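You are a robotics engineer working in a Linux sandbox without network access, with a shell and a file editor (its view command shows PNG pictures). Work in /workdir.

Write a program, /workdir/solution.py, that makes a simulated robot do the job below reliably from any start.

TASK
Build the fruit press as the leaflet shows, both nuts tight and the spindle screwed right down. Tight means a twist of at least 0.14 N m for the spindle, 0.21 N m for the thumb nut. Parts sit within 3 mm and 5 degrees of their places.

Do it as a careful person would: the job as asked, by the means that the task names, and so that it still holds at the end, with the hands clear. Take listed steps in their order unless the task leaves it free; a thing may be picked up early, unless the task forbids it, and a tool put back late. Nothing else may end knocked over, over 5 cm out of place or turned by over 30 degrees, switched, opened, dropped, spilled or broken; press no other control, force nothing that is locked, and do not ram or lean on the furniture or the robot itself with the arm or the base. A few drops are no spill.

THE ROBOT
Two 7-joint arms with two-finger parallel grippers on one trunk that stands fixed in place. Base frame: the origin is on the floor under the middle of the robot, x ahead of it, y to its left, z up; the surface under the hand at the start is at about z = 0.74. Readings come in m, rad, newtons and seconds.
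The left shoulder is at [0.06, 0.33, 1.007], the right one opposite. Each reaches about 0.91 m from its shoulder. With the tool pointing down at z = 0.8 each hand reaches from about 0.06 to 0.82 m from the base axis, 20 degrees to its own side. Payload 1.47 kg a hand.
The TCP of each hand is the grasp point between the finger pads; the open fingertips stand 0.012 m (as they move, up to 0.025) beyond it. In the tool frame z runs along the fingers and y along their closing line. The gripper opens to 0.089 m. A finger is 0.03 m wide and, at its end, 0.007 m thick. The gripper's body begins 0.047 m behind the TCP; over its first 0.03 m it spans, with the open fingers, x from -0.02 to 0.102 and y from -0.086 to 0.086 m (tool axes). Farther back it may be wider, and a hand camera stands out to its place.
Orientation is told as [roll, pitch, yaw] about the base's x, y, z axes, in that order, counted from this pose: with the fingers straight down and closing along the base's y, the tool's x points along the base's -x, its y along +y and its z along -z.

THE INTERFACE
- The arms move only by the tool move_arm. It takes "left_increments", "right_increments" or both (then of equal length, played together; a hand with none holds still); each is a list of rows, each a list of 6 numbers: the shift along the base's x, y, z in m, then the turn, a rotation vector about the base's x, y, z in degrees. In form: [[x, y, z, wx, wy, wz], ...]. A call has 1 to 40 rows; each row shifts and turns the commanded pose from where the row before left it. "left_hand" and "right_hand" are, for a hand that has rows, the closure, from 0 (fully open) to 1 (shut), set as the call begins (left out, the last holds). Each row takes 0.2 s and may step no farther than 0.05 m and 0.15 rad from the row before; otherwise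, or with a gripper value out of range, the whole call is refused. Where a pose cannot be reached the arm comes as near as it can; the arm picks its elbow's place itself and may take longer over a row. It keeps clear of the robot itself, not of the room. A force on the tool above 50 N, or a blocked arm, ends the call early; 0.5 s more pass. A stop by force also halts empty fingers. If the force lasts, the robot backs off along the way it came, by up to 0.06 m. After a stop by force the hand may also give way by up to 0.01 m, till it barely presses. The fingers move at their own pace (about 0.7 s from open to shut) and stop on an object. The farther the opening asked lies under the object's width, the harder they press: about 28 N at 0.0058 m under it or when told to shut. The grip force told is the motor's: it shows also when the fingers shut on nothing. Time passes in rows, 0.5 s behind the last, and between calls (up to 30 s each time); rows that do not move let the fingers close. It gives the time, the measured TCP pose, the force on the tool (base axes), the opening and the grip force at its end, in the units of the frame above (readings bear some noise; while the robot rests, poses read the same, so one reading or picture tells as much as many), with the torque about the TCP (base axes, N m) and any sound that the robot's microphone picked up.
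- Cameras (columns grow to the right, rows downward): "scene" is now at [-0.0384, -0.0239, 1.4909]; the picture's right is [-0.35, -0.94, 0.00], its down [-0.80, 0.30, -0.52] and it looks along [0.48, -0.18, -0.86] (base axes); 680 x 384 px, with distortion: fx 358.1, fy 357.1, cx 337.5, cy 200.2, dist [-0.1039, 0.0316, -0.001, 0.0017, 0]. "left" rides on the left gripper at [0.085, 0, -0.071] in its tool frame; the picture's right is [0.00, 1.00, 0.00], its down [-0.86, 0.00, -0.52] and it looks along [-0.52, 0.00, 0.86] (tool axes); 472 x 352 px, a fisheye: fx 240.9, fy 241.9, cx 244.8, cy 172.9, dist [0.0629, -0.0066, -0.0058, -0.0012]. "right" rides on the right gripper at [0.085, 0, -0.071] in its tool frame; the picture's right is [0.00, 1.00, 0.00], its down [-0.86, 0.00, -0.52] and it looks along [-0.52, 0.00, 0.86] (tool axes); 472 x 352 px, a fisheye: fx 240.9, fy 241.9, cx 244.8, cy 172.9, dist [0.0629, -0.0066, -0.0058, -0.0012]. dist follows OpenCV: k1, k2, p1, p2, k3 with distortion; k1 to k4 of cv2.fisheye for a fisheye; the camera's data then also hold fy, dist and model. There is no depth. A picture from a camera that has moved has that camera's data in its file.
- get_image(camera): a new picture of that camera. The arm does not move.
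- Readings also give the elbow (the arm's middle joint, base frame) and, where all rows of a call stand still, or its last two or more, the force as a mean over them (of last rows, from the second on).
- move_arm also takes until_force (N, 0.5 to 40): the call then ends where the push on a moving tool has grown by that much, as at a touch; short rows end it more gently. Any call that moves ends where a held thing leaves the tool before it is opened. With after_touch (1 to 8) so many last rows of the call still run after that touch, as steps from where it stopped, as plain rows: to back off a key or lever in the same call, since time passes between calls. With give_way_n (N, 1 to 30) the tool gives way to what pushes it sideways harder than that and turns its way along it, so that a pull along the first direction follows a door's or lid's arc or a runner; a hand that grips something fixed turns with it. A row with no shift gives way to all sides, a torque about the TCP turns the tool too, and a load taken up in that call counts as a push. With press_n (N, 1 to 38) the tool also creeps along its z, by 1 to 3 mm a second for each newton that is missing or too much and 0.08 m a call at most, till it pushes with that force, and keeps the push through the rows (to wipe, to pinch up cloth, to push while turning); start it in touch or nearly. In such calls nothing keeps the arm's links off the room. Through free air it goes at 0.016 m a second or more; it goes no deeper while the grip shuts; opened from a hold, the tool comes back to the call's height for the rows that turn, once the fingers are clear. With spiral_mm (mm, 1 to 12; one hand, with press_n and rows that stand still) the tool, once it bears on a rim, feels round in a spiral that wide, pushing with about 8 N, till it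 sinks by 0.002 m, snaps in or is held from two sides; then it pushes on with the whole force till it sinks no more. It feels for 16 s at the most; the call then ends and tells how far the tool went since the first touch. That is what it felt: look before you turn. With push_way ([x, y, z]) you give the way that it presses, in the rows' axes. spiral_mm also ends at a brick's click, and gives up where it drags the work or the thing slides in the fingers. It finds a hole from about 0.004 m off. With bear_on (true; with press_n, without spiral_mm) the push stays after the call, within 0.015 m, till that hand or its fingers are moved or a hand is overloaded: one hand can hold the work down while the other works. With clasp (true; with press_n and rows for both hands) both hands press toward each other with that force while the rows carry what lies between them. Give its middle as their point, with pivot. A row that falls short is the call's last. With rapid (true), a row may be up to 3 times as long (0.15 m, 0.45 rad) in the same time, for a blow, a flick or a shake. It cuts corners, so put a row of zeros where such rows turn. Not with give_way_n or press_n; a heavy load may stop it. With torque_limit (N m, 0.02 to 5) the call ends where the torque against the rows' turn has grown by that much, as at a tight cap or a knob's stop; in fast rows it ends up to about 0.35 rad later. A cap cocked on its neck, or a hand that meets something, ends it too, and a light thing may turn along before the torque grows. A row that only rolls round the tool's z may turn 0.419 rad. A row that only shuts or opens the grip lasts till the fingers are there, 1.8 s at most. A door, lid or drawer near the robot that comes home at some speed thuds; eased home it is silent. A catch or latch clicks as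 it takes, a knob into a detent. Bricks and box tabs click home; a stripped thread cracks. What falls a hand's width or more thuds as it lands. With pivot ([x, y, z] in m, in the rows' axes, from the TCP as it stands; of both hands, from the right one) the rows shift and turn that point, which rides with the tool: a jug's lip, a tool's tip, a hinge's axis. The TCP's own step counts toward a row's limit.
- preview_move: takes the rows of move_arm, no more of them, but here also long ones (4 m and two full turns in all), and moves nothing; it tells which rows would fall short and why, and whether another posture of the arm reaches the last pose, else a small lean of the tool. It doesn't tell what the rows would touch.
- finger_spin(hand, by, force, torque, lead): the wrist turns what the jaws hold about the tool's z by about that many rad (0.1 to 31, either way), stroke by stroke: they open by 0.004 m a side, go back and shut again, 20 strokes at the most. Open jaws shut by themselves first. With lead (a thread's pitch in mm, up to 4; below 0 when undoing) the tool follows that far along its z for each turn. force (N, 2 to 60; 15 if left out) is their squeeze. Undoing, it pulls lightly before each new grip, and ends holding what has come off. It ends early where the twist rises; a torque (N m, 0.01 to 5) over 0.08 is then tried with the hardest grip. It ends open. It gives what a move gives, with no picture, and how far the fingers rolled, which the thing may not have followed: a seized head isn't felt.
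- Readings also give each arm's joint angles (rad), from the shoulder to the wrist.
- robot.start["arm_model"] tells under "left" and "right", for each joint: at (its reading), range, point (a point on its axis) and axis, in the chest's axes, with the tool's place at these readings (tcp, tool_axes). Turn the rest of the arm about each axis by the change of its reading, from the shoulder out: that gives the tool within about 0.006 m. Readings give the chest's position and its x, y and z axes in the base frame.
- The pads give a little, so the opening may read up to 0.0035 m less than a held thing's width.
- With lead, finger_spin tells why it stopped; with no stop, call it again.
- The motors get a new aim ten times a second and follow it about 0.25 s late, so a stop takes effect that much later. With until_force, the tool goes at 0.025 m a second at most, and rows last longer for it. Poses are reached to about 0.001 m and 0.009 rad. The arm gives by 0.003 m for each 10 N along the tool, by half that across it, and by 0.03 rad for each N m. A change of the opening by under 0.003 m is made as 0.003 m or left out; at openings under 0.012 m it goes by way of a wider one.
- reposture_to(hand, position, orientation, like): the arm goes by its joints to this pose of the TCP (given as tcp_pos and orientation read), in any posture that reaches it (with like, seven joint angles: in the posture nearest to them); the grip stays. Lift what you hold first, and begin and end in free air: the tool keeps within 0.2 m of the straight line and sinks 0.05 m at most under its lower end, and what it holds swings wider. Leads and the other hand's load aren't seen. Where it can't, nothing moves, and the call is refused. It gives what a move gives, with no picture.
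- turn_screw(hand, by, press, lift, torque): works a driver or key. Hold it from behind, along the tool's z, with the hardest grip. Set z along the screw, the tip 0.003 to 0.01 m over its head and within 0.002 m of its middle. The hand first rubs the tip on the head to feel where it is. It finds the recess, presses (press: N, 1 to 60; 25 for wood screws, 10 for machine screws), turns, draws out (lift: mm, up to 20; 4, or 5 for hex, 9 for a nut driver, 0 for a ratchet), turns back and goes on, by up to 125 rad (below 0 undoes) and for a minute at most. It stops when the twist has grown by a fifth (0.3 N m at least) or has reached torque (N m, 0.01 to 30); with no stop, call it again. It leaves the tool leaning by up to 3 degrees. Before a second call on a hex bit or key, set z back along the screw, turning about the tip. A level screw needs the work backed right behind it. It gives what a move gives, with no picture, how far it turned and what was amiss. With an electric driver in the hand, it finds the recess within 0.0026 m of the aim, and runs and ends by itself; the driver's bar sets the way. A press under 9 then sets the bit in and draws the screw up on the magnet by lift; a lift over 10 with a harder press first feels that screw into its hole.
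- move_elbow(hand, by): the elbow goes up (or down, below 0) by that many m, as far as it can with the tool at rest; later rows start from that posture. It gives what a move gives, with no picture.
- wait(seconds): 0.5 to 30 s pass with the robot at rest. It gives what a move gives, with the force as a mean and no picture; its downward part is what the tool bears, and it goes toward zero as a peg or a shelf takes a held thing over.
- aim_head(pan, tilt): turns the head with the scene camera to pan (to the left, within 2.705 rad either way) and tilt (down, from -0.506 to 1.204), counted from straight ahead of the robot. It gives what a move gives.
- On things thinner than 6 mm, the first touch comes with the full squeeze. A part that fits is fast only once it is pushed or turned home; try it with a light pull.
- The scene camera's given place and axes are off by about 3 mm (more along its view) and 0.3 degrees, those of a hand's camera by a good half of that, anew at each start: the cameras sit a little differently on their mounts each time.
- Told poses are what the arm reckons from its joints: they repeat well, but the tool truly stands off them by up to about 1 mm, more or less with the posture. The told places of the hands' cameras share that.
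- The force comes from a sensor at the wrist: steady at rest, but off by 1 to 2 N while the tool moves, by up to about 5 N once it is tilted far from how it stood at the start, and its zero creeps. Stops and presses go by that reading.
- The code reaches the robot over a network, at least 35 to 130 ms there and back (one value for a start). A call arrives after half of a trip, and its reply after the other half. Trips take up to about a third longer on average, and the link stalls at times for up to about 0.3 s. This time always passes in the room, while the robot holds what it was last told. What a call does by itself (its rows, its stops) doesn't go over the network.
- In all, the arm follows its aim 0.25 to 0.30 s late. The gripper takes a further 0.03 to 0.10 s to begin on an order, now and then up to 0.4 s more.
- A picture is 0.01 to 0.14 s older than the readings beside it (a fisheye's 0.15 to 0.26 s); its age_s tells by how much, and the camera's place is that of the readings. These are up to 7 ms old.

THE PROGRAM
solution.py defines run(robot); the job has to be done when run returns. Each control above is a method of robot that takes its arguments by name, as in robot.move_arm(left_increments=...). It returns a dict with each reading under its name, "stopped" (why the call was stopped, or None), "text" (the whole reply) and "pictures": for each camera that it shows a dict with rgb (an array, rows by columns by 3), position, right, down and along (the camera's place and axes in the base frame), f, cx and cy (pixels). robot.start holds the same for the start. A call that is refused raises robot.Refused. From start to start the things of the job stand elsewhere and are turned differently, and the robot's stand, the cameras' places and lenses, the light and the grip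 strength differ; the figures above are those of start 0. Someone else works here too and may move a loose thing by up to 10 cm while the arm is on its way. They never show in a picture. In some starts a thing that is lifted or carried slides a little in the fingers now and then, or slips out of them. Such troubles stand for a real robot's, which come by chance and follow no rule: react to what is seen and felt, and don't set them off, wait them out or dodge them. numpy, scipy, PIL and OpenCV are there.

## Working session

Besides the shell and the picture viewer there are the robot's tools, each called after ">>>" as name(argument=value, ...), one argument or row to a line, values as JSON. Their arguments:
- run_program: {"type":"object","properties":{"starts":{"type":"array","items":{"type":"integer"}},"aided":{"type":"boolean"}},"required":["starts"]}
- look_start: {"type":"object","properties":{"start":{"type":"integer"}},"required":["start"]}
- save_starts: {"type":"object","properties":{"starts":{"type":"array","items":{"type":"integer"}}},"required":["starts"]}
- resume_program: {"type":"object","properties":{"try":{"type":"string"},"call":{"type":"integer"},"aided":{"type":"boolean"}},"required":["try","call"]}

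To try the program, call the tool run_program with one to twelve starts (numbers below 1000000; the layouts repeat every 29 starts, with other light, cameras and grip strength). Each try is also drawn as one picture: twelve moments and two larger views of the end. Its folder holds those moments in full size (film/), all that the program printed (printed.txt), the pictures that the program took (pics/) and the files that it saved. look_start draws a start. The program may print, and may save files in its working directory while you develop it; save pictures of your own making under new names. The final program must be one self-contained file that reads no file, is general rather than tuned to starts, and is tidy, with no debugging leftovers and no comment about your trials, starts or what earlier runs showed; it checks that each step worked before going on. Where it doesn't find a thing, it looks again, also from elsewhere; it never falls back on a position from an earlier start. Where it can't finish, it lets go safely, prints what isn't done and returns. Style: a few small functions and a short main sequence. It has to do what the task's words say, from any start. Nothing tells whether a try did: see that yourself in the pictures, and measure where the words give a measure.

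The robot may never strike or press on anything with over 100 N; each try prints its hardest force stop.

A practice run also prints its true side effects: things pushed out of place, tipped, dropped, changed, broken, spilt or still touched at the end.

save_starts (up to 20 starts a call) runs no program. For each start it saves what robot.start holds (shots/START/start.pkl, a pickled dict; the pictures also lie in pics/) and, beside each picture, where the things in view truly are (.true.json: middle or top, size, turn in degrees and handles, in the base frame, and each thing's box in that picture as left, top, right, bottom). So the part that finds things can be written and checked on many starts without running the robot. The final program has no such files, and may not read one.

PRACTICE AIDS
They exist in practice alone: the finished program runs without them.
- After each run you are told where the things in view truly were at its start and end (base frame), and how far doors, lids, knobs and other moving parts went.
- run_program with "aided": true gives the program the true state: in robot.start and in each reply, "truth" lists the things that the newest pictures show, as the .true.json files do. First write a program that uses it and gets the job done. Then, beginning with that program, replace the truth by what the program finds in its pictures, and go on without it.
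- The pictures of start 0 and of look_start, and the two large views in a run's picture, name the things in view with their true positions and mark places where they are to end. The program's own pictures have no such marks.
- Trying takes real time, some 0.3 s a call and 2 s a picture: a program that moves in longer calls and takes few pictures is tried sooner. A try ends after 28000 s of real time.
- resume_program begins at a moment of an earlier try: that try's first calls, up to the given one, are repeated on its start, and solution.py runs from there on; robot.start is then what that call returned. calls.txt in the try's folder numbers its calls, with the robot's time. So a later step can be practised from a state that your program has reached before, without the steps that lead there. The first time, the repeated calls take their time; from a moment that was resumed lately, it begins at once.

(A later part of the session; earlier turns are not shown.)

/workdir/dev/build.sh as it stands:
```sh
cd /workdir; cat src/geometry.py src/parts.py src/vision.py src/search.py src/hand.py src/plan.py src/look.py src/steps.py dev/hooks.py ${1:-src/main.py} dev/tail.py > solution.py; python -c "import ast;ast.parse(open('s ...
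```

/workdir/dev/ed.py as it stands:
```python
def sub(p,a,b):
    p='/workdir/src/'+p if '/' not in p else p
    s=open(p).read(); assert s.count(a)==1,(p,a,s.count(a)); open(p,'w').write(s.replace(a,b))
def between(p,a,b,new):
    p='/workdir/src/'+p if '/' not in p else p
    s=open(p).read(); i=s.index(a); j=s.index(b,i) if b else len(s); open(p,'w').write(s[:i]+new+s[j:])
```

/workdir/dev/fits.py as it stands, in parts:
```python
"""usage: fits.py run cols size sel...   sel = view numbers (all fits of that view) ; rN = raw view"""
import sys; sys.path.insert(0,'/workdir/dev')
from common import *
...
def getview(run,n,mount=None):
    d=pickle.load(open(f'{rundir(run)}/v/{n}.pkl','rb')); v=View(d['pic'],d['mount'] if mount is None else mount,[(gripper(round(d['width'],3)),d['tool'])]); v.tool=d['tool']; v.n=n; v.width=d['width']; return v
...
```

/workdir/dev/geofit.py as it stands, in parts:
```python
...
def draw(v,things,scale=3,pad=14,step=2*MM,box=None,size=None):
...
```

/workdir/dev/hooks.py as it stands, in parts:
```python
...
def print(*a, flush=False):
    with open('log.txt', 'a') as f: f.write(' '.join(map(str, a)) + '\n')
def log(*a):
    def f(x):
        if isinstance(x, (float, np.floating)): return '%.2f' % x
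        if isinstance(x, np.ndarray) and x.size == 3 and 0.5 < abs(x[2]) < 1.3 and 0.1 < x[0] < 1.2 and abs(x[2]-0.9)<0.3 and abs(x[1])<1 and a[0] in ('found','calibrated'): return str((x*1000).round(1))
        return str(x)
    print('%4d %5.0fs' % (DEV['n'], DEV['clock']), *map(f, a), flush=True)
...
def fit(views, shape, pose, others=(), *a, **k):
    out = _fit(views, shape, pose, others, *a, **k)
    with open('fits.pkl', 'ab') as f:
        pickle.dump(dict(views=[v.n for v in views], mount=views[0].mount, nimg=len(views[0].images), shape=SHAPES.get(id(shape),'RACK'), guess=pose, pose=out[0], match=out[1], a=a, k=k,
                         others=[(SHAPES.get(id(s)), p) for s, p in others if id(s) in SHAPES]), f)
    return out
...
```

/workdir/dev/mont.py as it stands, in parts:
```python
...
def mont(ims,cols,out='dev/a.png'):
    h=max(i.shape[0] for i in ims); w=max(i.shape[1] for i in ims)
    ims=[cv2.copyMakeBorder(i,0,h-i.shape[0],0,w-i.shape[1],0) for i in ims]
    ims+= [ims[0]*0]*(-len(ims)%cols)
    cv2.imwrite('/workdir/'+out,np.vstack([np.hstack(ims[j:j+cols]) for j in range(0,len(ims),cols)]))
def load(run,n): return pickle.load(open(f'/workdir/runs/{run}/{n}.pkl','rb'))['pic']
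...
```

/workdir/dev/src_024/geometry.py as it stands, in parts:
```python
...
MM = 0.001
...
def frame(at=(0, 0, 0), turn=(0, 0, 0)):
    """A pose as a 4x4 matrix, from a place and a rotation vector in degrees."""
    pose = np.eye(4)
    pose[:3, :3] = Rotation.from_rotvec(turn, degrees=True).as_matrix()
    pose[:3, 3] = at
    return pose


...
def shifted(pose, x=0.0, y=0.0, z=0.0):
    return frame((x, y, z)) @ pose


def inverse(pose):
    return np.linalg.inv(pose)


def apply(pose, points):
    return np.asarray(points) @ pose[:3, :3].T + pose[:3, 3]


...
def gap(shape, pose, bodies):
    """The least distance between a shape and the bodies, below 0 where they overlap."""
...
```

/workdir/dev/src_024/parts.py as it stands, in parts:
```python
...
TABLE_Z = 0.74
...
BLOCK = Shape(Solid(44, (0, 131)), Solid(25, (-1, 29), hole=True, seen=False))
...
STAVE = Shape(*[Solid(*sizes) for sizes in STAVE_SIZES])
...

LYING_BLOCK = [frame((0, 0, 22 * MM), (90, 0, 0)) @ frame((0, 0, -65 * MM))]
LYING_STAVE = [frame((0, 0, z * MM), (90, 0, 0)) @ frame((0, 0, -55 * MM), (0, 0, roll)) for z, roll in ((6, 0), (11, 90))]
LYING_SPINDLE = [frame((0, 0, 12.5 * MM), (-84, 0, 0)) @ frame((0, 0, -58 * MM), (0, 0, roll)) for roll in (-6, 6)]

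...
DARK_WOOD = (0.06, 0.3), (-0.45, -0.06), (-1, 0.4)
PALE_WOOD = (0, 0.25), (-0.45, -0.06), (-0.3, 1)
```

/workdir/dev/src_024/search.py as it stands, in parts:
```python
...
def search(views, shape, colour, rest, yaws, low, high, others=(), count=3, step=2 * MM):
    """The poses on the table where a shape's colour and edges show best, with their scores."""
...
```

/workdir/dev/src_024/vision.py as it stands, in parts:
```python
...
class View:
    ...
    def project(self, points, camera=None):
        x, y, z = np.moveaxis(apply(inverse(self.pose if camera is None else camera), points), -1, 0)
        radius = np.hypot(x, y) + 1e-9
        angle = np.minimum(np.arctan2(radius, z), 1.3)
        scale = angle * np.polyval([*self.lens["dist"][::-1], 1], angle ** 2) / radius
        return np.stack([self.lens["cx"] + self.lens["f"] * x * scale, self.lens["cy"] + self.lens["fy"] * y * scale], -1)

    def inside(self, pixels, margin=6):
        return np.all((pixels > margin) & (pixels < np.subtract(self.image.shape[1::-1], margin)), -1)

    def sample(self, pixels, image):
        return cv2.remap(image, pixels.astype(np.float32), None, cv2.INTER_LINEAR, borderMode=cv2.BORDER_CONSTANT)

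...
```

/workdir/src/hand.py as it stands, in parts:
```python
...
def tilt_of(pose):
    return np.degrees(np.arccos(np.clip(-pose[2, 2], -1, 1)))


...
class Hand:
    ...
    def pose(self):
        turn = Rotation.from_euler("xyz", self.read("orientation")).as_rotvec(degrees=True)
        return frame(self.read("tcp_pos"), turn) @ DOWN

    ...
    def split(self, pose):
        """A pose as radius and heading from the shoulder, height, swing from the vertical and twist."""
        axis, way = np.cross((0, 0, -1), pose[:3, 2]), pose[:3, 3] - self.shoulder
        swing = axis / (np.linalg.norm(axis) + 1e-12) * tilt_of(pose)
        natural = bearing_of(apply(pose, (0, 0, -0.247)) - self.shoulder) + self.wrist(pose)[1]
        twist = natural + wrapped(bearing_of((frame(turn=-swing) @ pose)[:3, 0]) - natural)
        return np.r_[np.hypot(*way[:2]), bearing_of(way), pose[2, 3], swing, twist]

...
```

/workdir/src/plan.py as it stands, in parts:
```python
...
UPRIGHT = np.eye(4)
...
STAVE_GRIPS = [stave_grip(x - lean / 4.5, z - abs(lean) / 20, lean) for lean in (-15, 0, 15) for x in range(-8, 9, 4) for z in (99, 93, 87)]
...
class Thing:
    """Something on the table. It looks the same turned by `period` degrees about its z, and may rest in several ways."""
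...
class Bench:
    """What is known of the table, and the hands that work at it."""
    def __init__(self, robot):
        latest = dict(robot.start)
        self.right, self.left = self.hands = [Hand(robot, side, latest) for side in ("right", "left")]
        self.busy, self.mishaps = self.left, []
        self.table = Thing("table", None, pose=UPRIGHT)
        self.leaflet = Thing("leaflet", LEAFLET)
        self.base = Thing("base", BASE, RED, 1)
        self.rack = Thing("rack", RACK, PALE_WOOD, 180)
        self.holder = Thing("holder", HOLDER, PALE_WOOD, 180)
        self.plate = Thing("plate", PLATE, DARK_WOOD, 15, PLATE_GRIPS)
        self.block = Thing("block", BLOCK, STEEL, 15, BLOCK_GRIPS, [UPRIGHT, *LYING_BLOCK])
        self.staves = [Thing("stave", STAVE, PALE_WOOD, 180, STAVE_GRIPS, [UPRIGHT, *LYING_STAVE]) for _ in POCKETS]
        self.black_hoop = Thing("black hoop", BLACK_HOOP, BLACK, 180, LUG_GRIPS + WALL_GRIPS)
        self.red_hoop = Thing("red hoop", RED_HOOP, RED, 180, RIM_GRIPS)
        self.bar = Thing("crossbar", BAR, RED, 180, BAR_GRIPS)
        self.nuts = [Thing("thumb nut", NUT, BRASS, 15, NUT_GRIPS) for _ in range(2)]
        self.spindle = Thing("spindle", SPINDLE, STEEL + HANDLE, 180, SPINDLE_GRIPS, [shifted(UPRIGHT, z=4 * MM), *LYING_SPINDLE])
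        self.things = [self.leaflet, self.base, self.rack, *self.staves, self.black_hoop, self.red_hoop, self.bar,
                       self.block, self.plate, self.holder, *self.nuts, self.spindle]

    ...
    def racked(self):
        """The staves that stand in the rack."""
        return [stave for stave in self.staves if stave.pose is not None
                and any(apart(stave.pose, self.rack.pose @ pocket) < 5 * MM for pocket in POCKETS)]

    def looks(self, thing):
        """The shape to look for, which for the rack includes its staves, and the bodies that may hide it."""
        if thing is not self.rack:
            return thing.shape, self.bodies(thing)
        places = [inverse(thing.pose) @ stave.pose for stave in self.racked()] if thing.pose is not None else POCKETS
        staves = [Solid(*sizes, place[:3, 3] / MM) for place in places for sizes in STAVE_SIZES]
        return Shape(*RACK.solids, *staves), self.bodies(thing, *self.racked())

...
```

>>> run_program(
  starts=[21,22,23,24,25,26,27,28,3,7],
  aided=true,
)

```text
start 21: the program ran to its end; ended at 478 s after 292 calls; force stops 1, the hardest at 50 N; side effects: none; picture: runs/025_start21/film.png
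truly, at the start (base frame, m): stave middle [0.462, 0.115, 0.801], turned -77.0 degrees; stave middle [0.539, 0.098, 0.801], turned -77.0 degrees; stave middle [0.484, 0.015, 0.801], turned -77.0 degrees; stave middle [0.554, 0.031, 0.801], turned -77.0 degrees; stave middle [0.524, 0.164, 0.801], turned -77.0 degrees; stave middle [0.477, 0.048, 0.801], turned -77.0 degrees; stave middle [0.562, -0.002, 0.801], turned -77.0 degrees; stave middle [0.492, -0.018, 0.801], turned -77.0 degrees; stave middle [0.532, 0.131, 0.801], turned -77.0 degrees; stave middle [0.454, 0.148, 0.801], turned -77.0 degrees; stave middle [0.547, 0.065, 0.801], turned -77.0 degrees; stave middle [0.469, 0.082, 0.801], turned -77.0 degrees; black hoop middle [0.334, 0.176, 0.749], turned -84.0 degrees; red top hoop middle [0.507, -0.384, 0.75], turned 144.0 degrees; pressing plate middle [0.248, -0.601, 0.761], turned -18.0 degrees; pressing block middle [0.523, -0.19, 0.806], turned -97.0 degrees
truly, at the end (base frame, m): stave middle [0.462, 0.115, 0.801], turned -78.0 degrees; stave middle [0.506, 0.09, 0.796], turned -71.0 degrees; stave middle [0.484, 0.015, 0.801], turned -77.0 degrees; stave middle [0.555, 0.031, 0.801], turned -77.0 degrees; stave middle [0.523, 0.164, 0.801], turned -77.0 degrees; stave middle [0.477, 0.049, 0.801], turned -77.0 degrees; stave middle [0.529, -0.023, 0.815], turned -78.0 degrees; stave middle [0.492, -0.018, 0.801], turned -77.0 degrees; stave middle [0.582, 0.168, 0.763], turned 13.0 degrees; stave middle [0.391, 0.124, 0.765], turned -78.0 degrees; stave middle [0.521, 0.038, 0.815], turned -76.0 degrees; stave middle [0.46, 0.08, 0.801], turned -77.0 degrees; black hoop middle [0.334, 0.176, 0.749], turned -84.0 degrees; red top hoop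 middle [0.525, -0.4, 0.75], turned 166.0 degrees; pressing plate middle [0.251, -0.599, 0.761], turned -13.0 degrees; pressing block middle [0.594, -0.247, 0.762], turned -132.0 degrees

start 22: the program ran to its end; ended at 437 s after 258 calls; force stops 0; side effects: tq nut1 was dropped, not set down; tq plate was dropped, not set down; tq hoop was dropped, not set down; tq nut0 was dropped, not set down; picture: runs/025_start22/film.png
truly, at the start (base frame, m): stave middle [0.63, 0.152, 0.801], turned -100.0 degrees; stave middle [0.695, 0.107, 0.801], turned -100.0 degrees; stave middle [0.613, 0.052, 0.801], turned -100.0 degrees; stave middle [0.684, 0.04, 0.801], turned -100.0 degrees; stave middle [0.707, 0.174, 0.801], turned -100.0 degrees; stave middle [0.619, 0.085, 0.801], turned -100.0 degrees; stave middle [0.678, 0.006, 0.801], turned -100.0 degrees; stave middle [0.607, 0.018, 0.801], turned -100.0 degrees; stave middle [0.701, 0.14, 0.801], turned -100.0 degrees; stave middle [0.636, 0.186, 0.801], turned -100.0 degrees; stave middle [0.69, 0.073, 0.801], turned -100.0 degrees; stave middle [0.624, 0.119, 0.801], turned -100.0 degrees; black hoop middle [0.436, 0.061, 0.749], turned -85.0 degrees; red top hoop middle [0.665, -0.463, 0.75], turned -83.0 degrees; pressing plate middle [0.536, -0.72, 0.761], turned -148.0 degrees; pressing block middle [0.649, -0.692, 0.806], turned 175.0 degrees
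truly, at the end (base frame, m): stave middle [0.63, 0.152, 0.801], turned -100.0 degrees; stave middle [0.695, 0.106, 0.801], turned -100.0 degrees; stave middle [0.611, 0.014, 0.766], turned -118.0 degrees; stave middle [0.684, 0.039, 0.801], turned -100.0 degrees; stave middle [0.706, 0.173, 0.801], turned -100.0 degrees; stave middle [0.543, 0.044, 0.746], turned -50.0 degrees; stave middle [0.687, 0.004, 0.801], turned -100.0 degrees; stave middle [0.601, -0.059, 0.764], turned 79.0 degrees; stave middle [0.701, 0.14, 0.801], turned -100.0 degrees; stave middle [0.635, 0.185, 0.801], turned -100.0 degrees; stave middle [0.689, 0.073, 0.801], turned -100.0 degrees; stave middle [0.571, 0.193, 0.746], turned -177.0 degrees; black hoop middle [0.451, 0.069, 0.749], turned -94.0 degrees; red top hoop middle [0.666, -0.461, 0.75], turned -80.0 degrees; pressing plate middle [0.542, -0.64, 0.761], turned -154.0 degrees; pressing block middle [0.648, -0.672, 0.806], turned 173.0 degrees

start 23: the program ran to its end; ended at 494 s after 293 calls; force stops 0; side effects: tq block was dropped, not set down; tq plate was dropped, not set down; tq nut1 was dropped, not set down; tq hoop was dropped, not set down; tq rim was dropped, not set down; picture: runs/025_start23/film.png
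truly, at the start (base frame, m): stave middle [0.515, 0.013, 0.801], turned -88.0 degrees; stave middle [0.588, -0.019, 0.801], turned -88.0 degrees; stave middle [0.519, -0.089, 0.801], turned -88.0 degrees; stave middle [0.591, -0.087, 0.801], turned -88.0 degrees; stave middle [0.585, 0.049, 0.801], turned -88.0 degrees; stave middle [0.517, -0.055, 0.801], turned -88.0 degrees; stave middle [0.592, -0.121, 0.801], turned -88.0 degrees; stave middle [0.52, -0.123, 0.801], turned -88.0 degrees; stave middle [0.587, 0.015, 0.801], turned -88.0 degrees; stave middle [0.513, 0.046, 0.801], turned -88.0 degrees; stave middle [0.589, -0.053, 0.801], turned -88.0 degrees; stave middle [0.516, -0.021, 0.801], turned -88.0 degrees; black hoop middle [0.323, 0.081, 0.749], turned 89.0 degrees; red top hoop middle [0.461, -0.457, 0.75], turned 168.0 degrees; pressing plate middle [0.508, -0.662, 0.761], turned -11.0 degrees; pressing block middle [0.661, -0.493, 0.806], turned -127.0 degrees
truly, at the end (base frame, m): stave middle [0.515, 0.012, 0.801], turned -88.0 degrees; stave middle [0.597, -0.018, 0.801], turned -88.0 degrees; stave middle [0.519, -0.089, 0.801], turned -88.0 degrees; stave middle [0.591, -0.087, 0.801], turned -88.0 degrees; stave middle [0.585, 0.05, 0.801], turned -87.0 degrees; stave middle [0.517, -0.055, 0.801], turned -88.0 degrees; stave middle [0.574, -0.207, 0.746], turned -123.0 degrees; stave middle [0.52, -0.123, 0.801], turned -88.0 degrees; stave middle [0.626, 0.019, 0.761], turned 99.0 degrees; stave middle [0.514, 0.047, 0.801], turned -88.0 degrees; stave middle [0.561, -0.074, 0.815], turned -88.0 degrees; stave middle [0.36, -0.025, 0.746], turned 131.0 degrees; black hoop middle [0.341, 0.037, 0.756], turned 88.0 degrees;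 red top hoop middle [0.451, -0.491, 0.757], turned -143.0 degrees; pressing plate middle [0.509, -0.655, 0.761], turned -21.0 degrees; pressing block middle [0.633, -0.31, 0.762], turned 27.0 degrees

start 24: the program ran to its end; ended at 429 s after 260 calls; force stops 0; side effects: tq nut1 was dropped, not set down; tq plate was dropped, not set down; tq head was dropped, not set down; tq hoop was dropped, not set down; tq rim was dropped, not set down; picture: runs/025_start24/film.png
truly, at the start (base frame, m): stave middle [0.511, 0.142, 0.801], turned -66.0 degrees; stave middle [0.591, 0.14, 0.801], turned -66.0 degrees; stave middle [0.552, 0.049, 0.801], turned -66.0 degrees; stave middle [0.618, 0.077, 0.801], turned -66.0 degrees; stave middle [0.564, 0.202, 0.801], turned -66.0 degrees; stave middle [0.539, 0.08, 0.801], turned -66.0 degrees; stave middle [0.632, 0.046, 0.801], turned -66.0 degrees; stave middle [0.566, 0.017, 0.801], turned -66.0 degrees; stave middle [0.577, 0.171, 0.801], turned -66.0 degrees; stave middle [0.498, 0.173, 0.801], turned -66.0 degrees; stave middle [0.605, 0.109, 0.801], turned -66.0 degrees; stave middle [0.525, 0.111, 0.801], turned -66.0 degrees; black hoop middle [0.353, 0.169, 0.749], turned -98.0 degrees; red top hoop middle [0.58, -0.297, 0.75], turned 88.0 degrees; pressing plate middle [0.625, -0.454, 0.761], turned 12.0 degrees; pressing block middle [0.442, -0.341, 0.806], turned 123.0 degrees
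truly, at the end (base frame, m): stave middle [0.51, 0.142, 0.801], turned -67.0 degrees; stave middle [0.597, 0.141, 0.801], turned -67.0 degrees; stave middle [0.549, 0.047, 0.801], turned -67.0 degrees; stave middle [0.596, 0.063, 0.815], turned -70.0 degrees; stave middle [0.563, 0.201, 0.801], turned -67.0 degrees; stave middle [0.536, 0.079, 0.801], turned -67.0 degrees; stave middle [0.578, -0.074, 0.751], turned 117.0 degrees; stave middle [0.562, 0.016, 0.801], turned -67.0 degrees; stave middle [0.584, 0.175, 0.801], turned -67.0 degrees; stave middle [0.497, 0.173, 0.801], turned -65.0 degrees; stave middle [0.473, 0.124, 0.751], turned -160.0 degrees; stave middle [0.552, 0.136, 0.794], turned -59.0 degrees; black hoop middle [0.353, 0.149, 0.749], turned -99.0 degrees; red top hoop middle [0.569, -0.34, 0.751], turned 97.0 degrees; pressing plate middle [0.636, -0.472, 0.761], turned 8.0 degrees; pressing block middle [0.445, -0.336, 0.806], turned 124.0 degrees

start 25: the program ran to its end; ended at 507 s after 301 calls; force stops 0; side effects: tq rim was dropped, not set down; tq block was dropped, not set down; tq head was dropped, not set down; tq hoop was dropped, not set down; tq nut0 was dropped, not set down; tq nut1 was dropped, not set down; picture: runs/025_start25/film.png
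truly, at the start (base frame, m): stave middle [0.472, 0.124, 0.801], turned -73.0 degrees; stave middle [0.551, 0.113, 0.801], turned -73.0 degrees; stave middle [0.502, 0.027, 0.801], turned -73.0 degrees; stave middle [0.571, 0.048, 0.801], turned -73.0 degrees; stave middle [0.531, 0.178, 0.801], turned -73.0 degrees; stave middle [0.492, 0.059, 0.801], turned -73.0 degrees; stave middle [0.581, 0.015, 0.801], turned -73.0 degrees; stave middle [0.512, -0.006, 0.801], turned -73.0 degrees; stave middle [0.541, 0.145, 0.801], turned -73.0 degrees; stave middle [0.462, 0.157, 0.801], turned -73.0 degrees; stave middle [0.561, 0.08, 0.801], turned -73.0 degrees; stave middle [0.482, 0.092, 0.801], turned -73.0 degrees; black hoop middle [0.326, 0.166, 0.749], turned -77.0 degrees; red top hoop middle [0.461, -0.357, 0.75], turned 42.0 degrees; pressing plate middle [0.434, -0.623, 0.761], turned -165.0 degrees; pressing block middle [0.626, -0.557, 0.806], turned -52.0 degrees
truly, at the end (base frame, m): stave middle [0.476, 0.115, 0.802], turned -73.0 degrees; stave middle [0.54, 0.108, 0.766], turned -73.0 degrees; stave middle [0.502, 0.027, 0.801], turned -73.0 degrees; stave middle [0.571, 0.048, 0.801], turned -73.0 degrees; stave middle [0.531, 0.178, 0.801], turned -76.0 degrees; stave middle [0.492, 0.059, 0.801], turned -73.0 degrees; stave middle [0.529, -0.143, 0.746], turned 10.0 degrees; stave middle [0.512, -0.006, 0.801], turned -73.0 degrees; stave middle [0.541, 0.146, 0.801], turned -75.0 degrees; stave middle [0.467, 0.142, 0.803], turned -73.0 degrees; stave middle [0.54, 0.062, 0.815], turned -74.0 degrees; stave middle [0.474, 0.089, 0.801], turned -73.0 degrees; black hoop middle [0.331, 0.168, 0.749], turned -76.0 degrees; red top hoop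 middle [0.437, -0.365, 0.752], turned 69.0 degrees; pressing plate middle [0.436, -0.624, 0.761], turned -165.0 degrees; pressing block middle [0.704, -0.507, 0.762], turned -92.0 degrees

start 26: the program ran to its end; ended at 501 s after 291 calls; force stops 0; side effects: tq block was dropped, not set down; tq nut0 was dropped, not set down; tq plate was dropped, not set down; tq nut1 was dropped, not set down; picture: runs/025_start26/film.png
truly, at the start (base frame, m): stave middle [0.533, 0.025, 0.801], turned -88.0 degrees; stave middle [0.606, -0.006, 0.801], turned -88.0 degrees; stave middle [0.536, -0.077, 0.801], turned -88.0 degrees; stave middle [0.608, -0.074, 0.801], turned -88.0 degrees; stave middle [0.604, 0.062, 0.801], turned -88.0 degrees; stave middle [0.535, -0.043, 0.801], turned -88.0 degrees; stave middle [0.609, -0.108, 0.801], turned -88.0 degrees; stave middle [0.537, -0.111, 0.801], turned -88.0 degrees; stave middle [0.605, 0.028, 0.801], turned -88.0 degrees; stave middle [0.532, 0.059, 0.801], turned -88.0 degrees; stave middle [0.607, -0.04, 0.801], turned -88.0 degrees; stave middle [0.534, -0.009, 0.801], turned -88.0 degrees; black hoop middle [0.379, 0.001, 0.749], turned -75.0 degrees; red top hoop middle [0.503, -0.49, 0.75], turned 112.0 degrees; pressing plate middle [0.501, -0.721, 0.761], turned 120.0 degrees; pressing block middle [0.66, -0.527, 0.806], turned -175.0 degrees
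truly, at the end (base frame, m): stave middle [0.531, 0.025, 0.801], turned -88.0 degrees; stave middle [0.663, -0.017, 0.758], turned -100.0 degrees; stave middle [0.535, -0.077, 0.801], turned -88.0 degrees; stave middle [0.57, -0.042, 0.766], turned -155.0 degrees; stave middle [0.602, 0.061, 0.801], turned -88.0 degrees; stave middle [0.533, -0.043, 0.801], turned -88.0 degrees; stave middle [0.571, -0.109, 0.794], turned -89.0 degrees; stave middle [0.526, -0.111, 0.801], turned -88.0 degrees; stave middle [0.604, 0.027, 0.801], turned -88.0 degrees; stave middle [0.53, 0.058, 0.801], turned -88.0 degrees; stave middle [0.606, -0.041, 0.801], turned -87.0 degrees; stave middle [0.532, -0.009, 0.801], turned -86.0 degrees; black hoop middle [0.43, 0.036, 0.749], turned -75.0 degrees; red top hoop middle [0.494, -0.486, 0.75], turned 120.0 degrees; pressing plate middle [0.499, -0.717, 0.761], turned 120.0 degrees; pressing block middle [0.516, -0.509, 0.778], turned 41.0 degrees

start 27: the program ran to its end; ended at 518 s after 306 calls; force stops 0; side effects: none; picture: runs/025_start27/film.png
truly, at the start (base frame, m): stave middle [0.484, 0.008, 0.801], turned -92.0 degrees; stave middle [0.555, -0.029, 0.801], turned -92.0 degrees; stave middle [0.48, -0.094, 0.801], turned -92.0 degrees; stave middle [0.552, -0.097, 0.801], turned -92.0 degrees; stave middle [0.558, 0.039, 0.801], turned -92.0 degrees; stave middle [0.481, -0.06, 0.801], turned -92.0 degrees; stave middle [0.55, -0.131, 0.801], turned -92.0 degrees; stave middle [0.479, -0.128, 0.801], turned -92.0 degrees; stave middle [0.556, 0.005, 0.801], turned -92.0 degrees; stave middle [0.486, 0.042, 0.801], turned -92.0 degrees; stave middle [0.553, -0.063, 0.801], turned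 -92.0 degrees; stave middle [0.483, -0.026, 0.801], turned -92.0 degrees; black hoop middle [0.324, -0.01, 0.749], turned -77.0 degrees; red top hoop middle [0.53, -0.528, 0.75], turned -23.0 degrees; pressing plate middle [0.26, -0.794, 0.761], turned 50.0 degrees; pressing block middle [0.361, -0.689, 0.806], turned -174.0 degrees
truly, at the end (base frame, m): stave middle [0.478, 0.075, 0.764], turned 179.0 degrees; stave middle [0.604, -0.03, 0.759], turned -92.0 degrees; stave middle [0.48, -0.094, 0.801], turned -92.0 degrees; stave middle [0.552, -0.097, 0.801], turned -92.0 degrees; stave middle [0.616, 0.067, 0.758], turned -70.0 degrees; stave middle [0.481, -0.06, 0.801], turned -92.0 degrees; stave middle [0.551, -0.13, 0.801], turned -93.0 degrees; stave middle [0.478, -0.128, 0.801], turned -92.0 degrees; stave middle [0.557, 0.006, 0.801], turned -92.0 degrees; stave middle [0.411, 0.057, 0.746], turned -130.0 degrees; stave middle [0.554, -0.062, 0.801], turned -94.0 degrees; stave middle [0.483, -0.026, 0.801], turned -92.0 degrees; black hoop middle [0.343, 0.001, 0.749], turned -91.0 degrees; red top hoop middle [0.512, -0.433, 0.753], turned -19.0 degrees; pressing plate middle [0.259, -0.792, 0.761], turned 42.0 degrees; pressing block middle [0.341, -0.721, 0.762], turned 168.0 degrees

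start 28: the program ran to its end; ended at 516 s after 318 calls; force stops 0; side effects: tq head was dropped, not set down; tq plate was dropped, not set down; tq rim was dropped, not set down; tq hoop was dropped, not set down; picture: runs/025_start28/film.png
truly, at the start (base frame, m): stave middle [0.478, 0.099, 0.801], turned -98.0 degrees; stave middle [0.544, 0.056, 0.801], turned -98.0 degrees; stave middle [0.463, -0.001, 0.801], turned -98.0 degrees; stave middle [0.534, -0.012, 0.801], turned -98.0 degrees; stave middle [0.554, 0.123, 0.801], turned -98.0 degrees; stave middle [0.468, 0.032, 0.801], turned -98.0 degrees; stave middle [0.53, -0.045, 0.801], turned -98.0 degrees; stave middle [0.458, -0.035, 0.801], turned -98.0 degrees; stave middle [0.549, 0.089, 0.801], turned -98.0 degrees; stave middle [0.483, 0.133, 0.801], turned -98.0 degrees; stave middle [0.539, 0.022, 0.801], turned -98.0 degrees; stave middle [0.473, 0.066, 0.801], turned -98.0 degrees; black hoop middle [0.333, 0.069, 0.749], turned -99.0 degrees; red top hoop middle [0.521, -0.446, 0.75], turned 83.0 degrees; pressing plate middle [0.346, -0.648, 0.761], turned 32.0 degrees; pressing block middle [0.471, -0.657, 0.806], turned 91.0 degrees
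truly, at the end (base frame, m): stave middle [0.514, 0.095, 0.794], turned -98.0 degrees; stave middle [0.545, 0.056, 0.801], turned -98.0 degrees; stave middle [0.463, -0.002, 0.801], turned -98.0 degrees; stave middle [0.535, -0.012, 0.801], turned -98.0 degrees; stave middle [0.555, 0.122, 0.801], turned -98.0 degrees; stave middle [0.468, 0.032, 0.801], turned -98.0 degrees; stave middle [0.53, -0.046, 0.801], turned -98.0 degrees; stave middle [0.458, -0.035, 0.801], turned -98.0 degrees; stave middle [0.559, 0.088, 0.801], turned -98.0 degrees; stave middle [0.484, 0.146, 0.803], turned -98.0 degrees; stave middle [0.54, 0.021, 0.801], turned -96.0 degrees; stave middle [0.438, 0.118, 0.764], turned 86.0 degrees; black hoop middle [0.337, 0.025, 0.749], turned -93.0 degrees; red top hoop middle [0.514, -0.414, 0.75], turned 70.0 degrees; pressing plate middle [0.35, -0.654, 0.761], turned 27.0 degrees; pressing block middle [0.492, -0.658, 0.806], turned 105.0 degrees

start 3: the program ran to its end; ended at 491 s after 279 calls; force stops 0; side effects: tq plate was dropped, not set down; tq hoop was dropped, not set down; tq block was dropped, not set down; tq nut1 was dropped, not set down; picture: runs/025_start3/film.png
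truly, at the start (base frame, m): stave middle [0.58, 0.183, 0.801], turned -105.0 degrees; stave middle [0.64, 0.132, 0.801], turned -105.0 degrees; stave middle [0.553, 0.085, 0.801], turned -105.0 degrees; stave middle [0.623, 0.066, 0.801], turned -105.0 degrees; stave middle [0.658, 0.197, 0.801], turned -105.0 degrees; stave middle [0.562, 0.118, 0.801], turned -105.0 degrees; stave middle [0.614, 0.033, 0.801], turned -105.0 degrees; stave middle [0.544, 0.052, 0.801], turned -105.0 degrees; stave middle [0.649, 0.165, 0.801], turned -105.0 degrees; stave middle [0.589, 0.216, 0.801], turned -105.0 degrees; stave middle [0.632, 0.099, 0.801], turned -105.0 degrees; stave middle [0.571, 0.151, 0.801], turned -105.0 degrees; black hoop middle [0.393, 0.116, 0.749], turned -75.0 degrees; red top hoop middle [0.609, -0.37, 0.75], turned 133.0 degrees; pressing plate middle [0.385, -0.529, 0.761], turned 82.0 degrees; pressing block middle [0.66, -0.64, 0.806], turned 135.0 degrees
truly, at the end (base frame, m): stave middle [0.58, 0.183, 0.801], turned -105.0 degrees; stave middle [0.641, 0.132, 0.801], turned -104.0 degrees; stave middle [0.553, 0.085, 0.801], turned -105.0 degrees; stave middle [0.558, -0.057, 0.755], turned 53.0 degrees; stave middle [0.627, 0.129, 0.816], turned -103.0 degrees; stave middle [0.554, 0.119, 0.801], turned -105.0 degrees; stave middle [0.591, -0.044, 0.746], turned 174.0 degrees; stave middle [0.545, 0.052, 0.801], turned -105.0 degrees; stave middle [0.649, 0.164, 0.801], turned -105.0 degrees; stave middle [0.588, 0.216, 0.801], turned -105.0 degrees; stave middle [0.601, 0.125, 0.794], turned -118.0 degrees; stave middle [0.562, 0.154, 0.801], turned -105.0 degrees; black hoop middle [0.406, 0.066, 0.749], turned -69.0 degrees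; red top hoop middle [0.616, -0.37, 0.75], turned 140.0 degrees; pressing plate middle [0.415, -0.455, 0.761], turned 88.0 degrees; pressing block middle [0.563, -0.69, 0.762], turned 130.0 degrees

start 7: the program ran to its end; ended at 474 s after 288 calls; force stops 0; side effects: tq block on the floor; tq block was dropped, not set down; tq rim was dropped, not set down; tq head was dropped, not set down; tq nut0 was dropped, not set down; picture: runs/025_start7/film.png
truly, at the start (base frame, m): stave middle [0.437, 0.208, 0.801], turned -97.0 degrees; stave middle [0.504, 0.165, 0.801], turned -97.0 degrees; stave middle [0.424, 0.107, 0.801], turned -97.0 degrees; stave middle [0.495, 0.098, 0.801], turned -97.0 degrees; stave middle [0.513, 0.233, 0.801], turned -97.0 degrees; stave middle [0.428, 0.141, 0.801], turned -97.0 degrees; stave middle [0.491, 0.064, 0.801], turned -97.0 degrees; stave middle [0.42, 0.073, 0.801], turned -97.0 degrees; stave middle [0.508, 0.199, 0.801], turned -97.0 degrees; stave middle [0.441, 0.242, 0.801], turned -97.0 degrees; stave middle [0.5, 0.132, 0.801], turned -97.0 degrees; stave middle [0.433, 0.174, 0.801], turned -97.0 degrees; black hoop middle [0.285, 0.143, 0.749], turned 95.0 degrees; red top hoop middle [0.571, -0.358, 0.75], turned -12.0 degrees; pressing plate middle [0.503, -0.588, 0.761], turned -102.0 degrees; pressing block middle [0.213, -0.575, 0.806], turned 177.0 degrees
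truly, at the end (base frame, m): stave middle [0.427, 0.204, 0.801], turned -96.0 degrees; stave middle [0.496, 0.179, 0.766], turned -99.0 degrees; stave middle [0.424, 0.106, 0.801], turned -97.0 degrees; stave middle [0.464, 0.131, 0.78], turned -20.0 degrees; stave middle [0.512, 0.233, 0.801], turned -98.0 degrees; stave middle [0.436, 0.139, 0.801], turned -97.0 degrees; stave middle [0.49, 0.053, 0.802], turned -97.0 degrees; stave middle [0.41, 0.073, 0.801], turned -97.0 degrees; stave middle [0.475, 0.074, 0.766], turned 174.0 degrees; stave middle [0.413, 0.158, 0.771], turned -14.0 degrees; stave middle [0.558, 0.116, 0.757], turned -125.0 degrees; stave middle [0.431, 0.174, 0.801], turned -96.0 degrees; black hoop middle [0.286, 0.14, 0.749], turned 96.0 degrees; red top hoop middle [0.527, -0.329, 0.75], turned 24.0 degrees; pressing plate middle [0.504, -0.588, 0.761], turned -108.0 degrees; pressing block middle [0.11, -0.573, 0.022], turned 92.0 degrees
```

```bash
cd /workdir; cat > dev/dr.py <<'E'
import re,glob,collections
for d in sorted(glob.glob('/workdir/runs/025*')):
    out=[]
    for l in open(d+'/log.txt'):
        m=re.search(r'DROPPED ([a-z ]+) dz (\d+) share (\S+) tilt (\S+) (.*)',l)
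        if m:
            new=eval(m[5]); out.append('%s%s:%s'%(m[1].split()[-1][:3],m[2],'/'.join('z%d,t%s'%(round(c[2]*1000-740),t) for n,c,y,t in new if m[1].split()[0][:3] in n or m[1][-3:]!='oop') or '?'))
        elif 'TROUBLE' in l or 'no plan' in l: out.append('!'+l[12:50].strip())
    print(d[-7:],' '.join(out))
E
python dev/dr.py; grep -h "passed its limit" runs/025_start21/trace.txt | cut -c1-200
```

```text
start21 blo229:z22,t90 pla87:z21,t0 sta62:z61,t0 sta212:z23,t103 sta83:z56,t51/z61,t12 sta224:z75,t0 sta223:z25,t91 sta133:z61,t0 sta223:z75,t0 nut46:? nut229:? !TROUBLE stopped in row 3 (right hand): !TROUBLE the grip has failed hoo211:z10,t0
start22 blo58:z66,t0 pla230:z21,t0 sta160:z24,t99 sta75:z26,t90/z61,t11 sta137:z6,t90 sta223:z6,t90 !TROUBLE the grip has failed !TROUBLE the grip has failed !TROUBLE the grip has failed nut229:? nut205:? !TROUBLE the crossbar is not where it w hoo172:z9,t0 hoo46:z10,t0
start23 blo230:z22,t90 pla185:z21,t0 sta136:z61,t0 sta224:z21,t107 !TROUBLE the grip has failed sta73:z61,t0 sta224:z75,t0 sta223:z6,t90 sta223:z6,t90 nut229:? nut112:? !TROUBLE stopped in row 4 (right hand): hoo228:z16,t6 hoo228:z17,t174
start24 !TROUBLE stopped in row 3 (right hand): pla230:z21,t0 sta56:z61,t0 sta222:z11,t90 sta112:z75,t0 sta223:z11,t90 sta98:z61,t11/z61,t12/z54,t53 !TROUBLE the grip has failed !TROUBLE the grip has failed nut211:? !TROUBLE the grip has failed cro229:? hoo194:z9,t0 hoo228:z11,t180
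start25 blo229:z22,t90 pla51:z21,t0 sta77:z61,t0 sta106:z26,t90/z61,t11 sta76:z61,t0 sta222:z75,t0/z75,t0 !TROUBLE the rack is not where it was sta205:z62,t13/z63,t20 sta222:z6,t90 nut230:? nut209:? cro224:? hoo202:z9,t0 hoo230:z12,t1
start26 blo198:z39,t106 pla144:z21,t0 sta87:z61,t0 sta125:z61,t0 sta179:z61,t0 sta135:z18,t103 sta55:z61,t0 sta223:z54,t49/z61,t12 sta68:z26,t90 nut217:? nut165:? cro70:? !TROUBLE the black hoop is not where it hoo83:z10,t0
start27 blo230:z22,t90 pla56:z21,t0 sta146:z18,t102 sta212:z61,t0 sta223:z18,t78 sta115:z19,t105 sta105:z61,t0 sta223:z24,t110 sta125:z61,t0 nut150:? nut116:? cro92:? hoo145:z9,t0 hoo229:z13,t2
start28 blo68:z66,t0 pla167:z21,t0 sta116:z61,t0 sta168:z63,t16 sta136:z61,t0 sta146:z54,t48/z61,t12 sta90:z61,t0/z61,t0 sta94:z61,t0 sta102:z24,t69 nut56:? nut57:? cro229:? hoo229:z9,t0 hoo229:z10,t0
_start3 blo178:z22,t90 pla229:z21,t0 sta222:z6,t90 sta202:z15,t81/z15,t82/z15,t82 sta113:z61,t11/z54,t53/z61,t12 sta115:z61,t0 sta223:z76,t11 !TROUBLE the rack is not where it was !TROUBLE the grip has failed nut229:? !TROUBLE the grip has failed !TROUBLE stopped in row 4 (right hand): hoo229:z9,t0 hoo99:z10,t0
_start7 blo110:z-718,t90 pla123:z21,t0 sta116:z61,t0 sta130:z61,t11/z26,t90 sta165:z26,t90/z61,t11 sta223:z61,t11/z31,t90 !TROUBLE the rack is not where it was sta139:z18,t104 sta224:z40,t99/z62,t13/z61,t11/z17,t101 nut165:? nut229:? cro170:? hoo130:z9,t0 hoo211:z10,t0
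259 430.2 move_arm {'right_increments': 6, 'rapid': False} -> [0.2793, -0.1499, 0.786] O[-0.005, -0.016, -1.974] F[1.0, 0.8, -5.3] M[0.06, 0.07, -0.03] w0.0319 q[-0.04, -0.298, 0.833, 2.875, 0.442, 0.
```

```bash
cd /workdir; cat > dev/lost.py <<'E'
import sys; sys.path.insert(0,'/workdir/dev')
from fits import *
def log(*a): pass
def desc(p): return ''
class R: start={}
def cases(name,runs='025*'):
    for d in sorted(glob.glob('/workdir/runs/'+runs)):
        for f in sorted(glob.glob(d+'/state_drop*.pkl'),key=lambda f:int(f.split('drop')[1][:-4])):
            s=pickle.load(open(f,'rb')); b=Bench(R)
            for t,p in zip(b.things,s['poses']): t.pose=p
            th=b.things[s['index']]
            if name not in th.name: continue
            run=os.path.basename(d); V=[getview(run,n) for n in s['views']]
            T={}
            for n in s['views']:
                for t in pickle.load(open(f'{d}/v/{n}.pkl','rb'))['truth']:
                    if name in t['name'] and all(np.linalg.norm(np.subtract(c,t['centre']))>0.003 for c in T): T[tuple(t['centre'])]=t
            known=[(t.pose@t.middle)[:3,3] for t in b.things if t.pose is not None and t.name==th.name]
            new=[t for c,t in T.items() if all(np.linalg.norm(np.array(c)-k)>0.005 for k in known)]
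            yield run[4:]+':'+f.split('drop')[1][:-4],b,th,V,s,new
def fold(t): return min(t,180-t)
def judge(th,pose,new):
    c=(pose@th.middle)[:3,3]; tl=180-tilt_of(pose)
    if not new: return 999,0,None
    t=min(new,key=lambda t:np.linalg.norm(c-t['centre']))
    return np.linalg.norm(c-t['centre'])*1000,abs(fold(tl)-fold(t.get('tilt',0))),t
E
cat > /tmp/t1.py <<'E'
import sys; sys.path.insert(0,'/workdir/dev')
from lost import *
ims=[]
for tag,b,th,V,s,new in cases('stave'):
    if tag in sys.argv[1:]:
        t=max(new,key=lambda t:(t['tilt']>15)*1-np.linalg.norm(np.subtract(t['centre'],s['near'])))
        for v in V[:3:2]:
            u,w=v.project(np.array(t['centre'])); box=np.clip([u-80,w-80,u+80,w+80],0,[472,352,472,352]).astype(int)
            ims.append(draw(v,[],box=box,size=260,name='%s t%d'%(tag[5:],t['tilt'])))
mont(ims,6)
E
python /tmp/t1.py start21:3 start21:4 start21:6 start22:3 start26:5 start27:4 start28:3 start28:8 start3:3
```

```text
(no output)
```

View /workdir/dev/a.png

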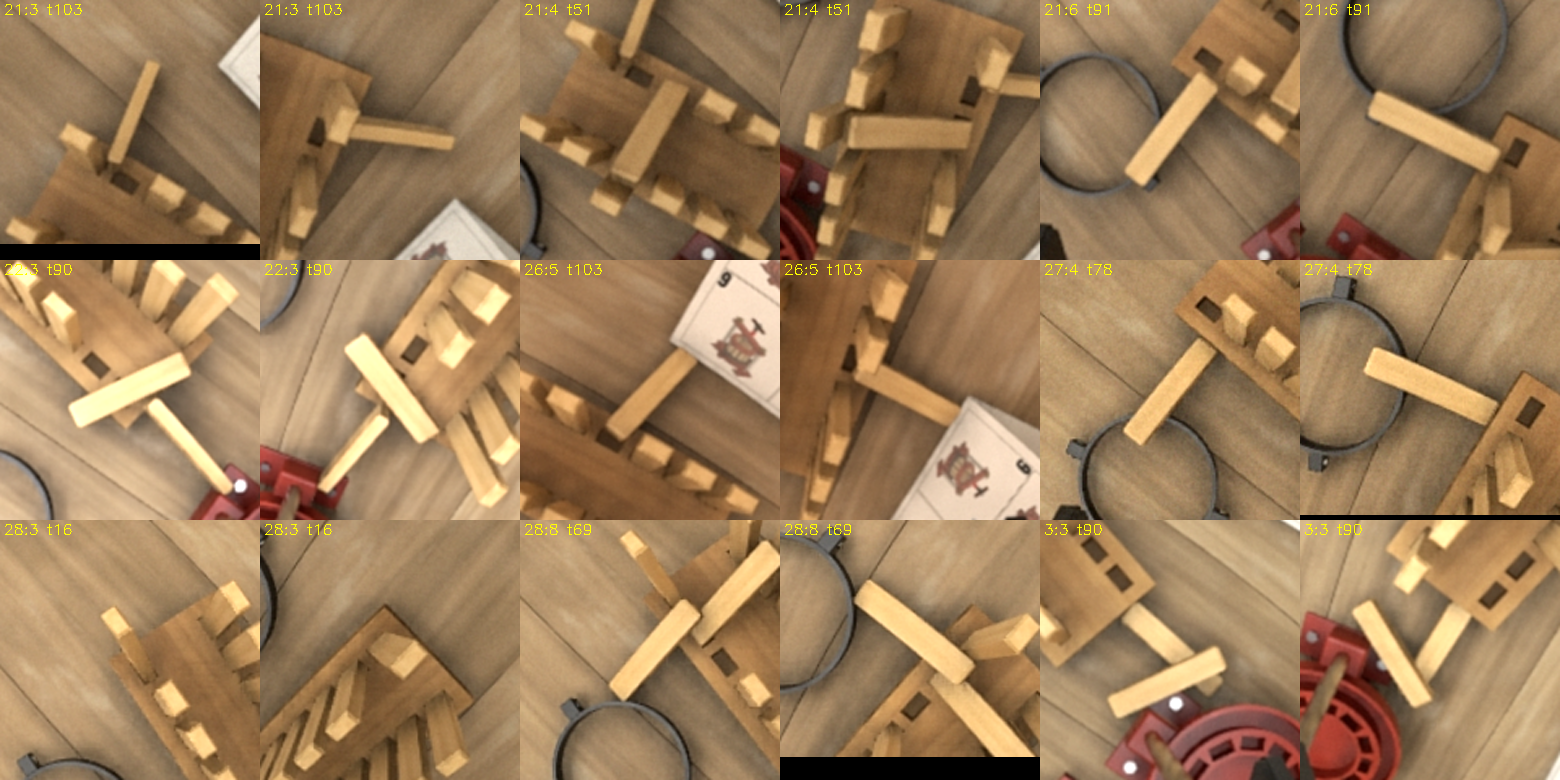

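```bash
cd /workdir; cat > /tmp/t2.py <<'E'
import sys; sys.path.insert(0,'/workdir/dev')
from lost import *
A={'lying':[],'top':[],'rack':[],'table':[]}
for tag,b,th,V,s,new in cases('stave'):
    for v in V:
        g=lambda P:v.sample(v.project(np.array(P))[None],v.tones)[0]
        for t in new:
            if fold(t['tilt'])>45 and v.inside(v.project(np.array(t['centre']))): A['lying'].append(g([np.add(t['centre'],(0,0,0.006))])[0])
        st=[apply(x.pose,(0,0,0.11)) for x in b.racked()]; A['top']+=list(g(st))
        A['rack']+=list(g(apply(b.rack.pose,[(x,0,0.017) for x in (-.08,-.04,0,.04,.08)])))
        A['table']+=list(g(apply(b.rack.pose,[(x,y,0) for x in (-.14,.14) for y in (-.05,0,.05)])))
for k,a in A.items(): print(k,len(a),*[np.percentile(np.array(a)[:,i],[5,20,50,80,95]).round(2) for i in range(3)])
E
python /tmp/t2.py
```

```text
lying 400 [0.   0.01 0.02 0.03 0.06] [-0.17 -0.15 -0.12 -0.09 -0.08] [0.11 0.24 0.35 0.42 0.48]
top 2300 [-0.01  0.    0.01  0.02  0.05] [-0.13 -0.11 -0.09 -0.07 -0.  ] [-0.13  0.36  0.43  0.49  0.56]
rack 1200 [0.02 0.08 0.1  0.11 0.13] [-0.18 -0.16 -0.14 -0.12 -0.09] [-0.41 -0.28 -0.19 -0.03  0.29]
table 1440 [-0.03 -0.01 -0.    0.01  0.08] [-0.16 -0.03  0.    0.02  0.05] [-0.49 -0.19  0.    0.12  0.31]
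```

```bash
cd /workdir; cat > /tmp/e.py <<'E'
import sys; sys.path.insert(0,'/workdir/dev')
from ed import *
between('parts.py','LYING_BLOCK =','LYING_SPINDLE =','''
def resting(shape, tilt, roll=0, z=0):
    """A shape rolled about its z and tipped over, its middle over the origin and its lowest point at z mm."""
    pose = frame(turn=(tilt, 0, 0)) @ frame(-(shape.low + shape.high) / 2, (0, 0, roll))
    return shifted(pose, z=z * MM - apply(pose, shape.points)[:, 2].min())


LYING_BLOCK = [resting(BLOCK, 90), resting(BLOCK, 75)]
FALLEN_STAVE = [resting(STAVE, tilt, roll, z) for tilt, z in ((90, 0), (90, 18), (77, 0), (66, 0)) for roll in (0, 90)]
FALLEN_STAVE += [resting(STAVE, tilt, 0, z) for tilt, z in ((0, 6), (0, 18), (13, 6), (50, 12))]
''')
sub('parts.py','PALE_WOOD = (0, 0.25), (-0.45, -0.06), (-0.3, 1)','PALE_WOOD = (0, 0.25), (-0.45, -0.06), (-0.3, 1)\nBRIGHT_WOOD = (-0.05, 0.08), (-0.35, -0.04), (0.12, 1)')
sub('plan.py','Thing("stave", STAVE, PALE_WOOD, 180, STAVE_GRIPS, [UPRIGHT, *LYING_STAVE])','Thing("stave", STAVE, BRIGHT_WOOD, 180, STAVE_GRIPS, [UPRIGHT, *FALLEN_STAVE])')
E
python /tmp/e.py; cat > /tmp/t3.py <<'E'
import sys; sys.path.insert(0,'/workdir/dev')
from lost import *
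import pickle
part=int(sys.argv[1]); out={}
for i,(tag,b,th,V,s,new) in enumerate(cases('stave')):
    if i%2!=part: continue
    t0=time.time(); near=s['near']; shape,others=b.looks(th); found=[]
    mask=[o for o in others if o[0] is STAVE]
    for k,rest in enumerate(th.rests):
        ext=np.abs(apply(rest,shape.points)[:,:2]).max()
        yaws=np.arange(0,360 if rest[2,2]<0.999 and abs(rest[2,2])>0.01 else 180,np.degrees(5*MM/ext))
        for score,guess in search(V,shape,th.colour,rest,yaws,near-0.2,near+0.2,mask,count=3):
            pose,match=fit(V,shape,guess,others,(3,3,4,5,5,5),inverse(guess)@frame((guess@th.middle)[:3,3]),reaches=(6,4,3,2,1.5,1.5))
            found.append((k,score,match,pose,guess,gap(shape,pose,others),apply(pose,shape.points)[:,2].min()-TABLE_Z))
    out[tag]=found
    pickle.dump(out,open(f'/tmp/lost{part}.pkl','wb'))
print(time.time()-t0)
E
export OMP_NUM_THREADS=1; (python /tmp/t3.py 0 & python /tmp/t3.py 1; wait) 2>&1 | tail
```

```text
17.38759160041809
17.39334535598755
```

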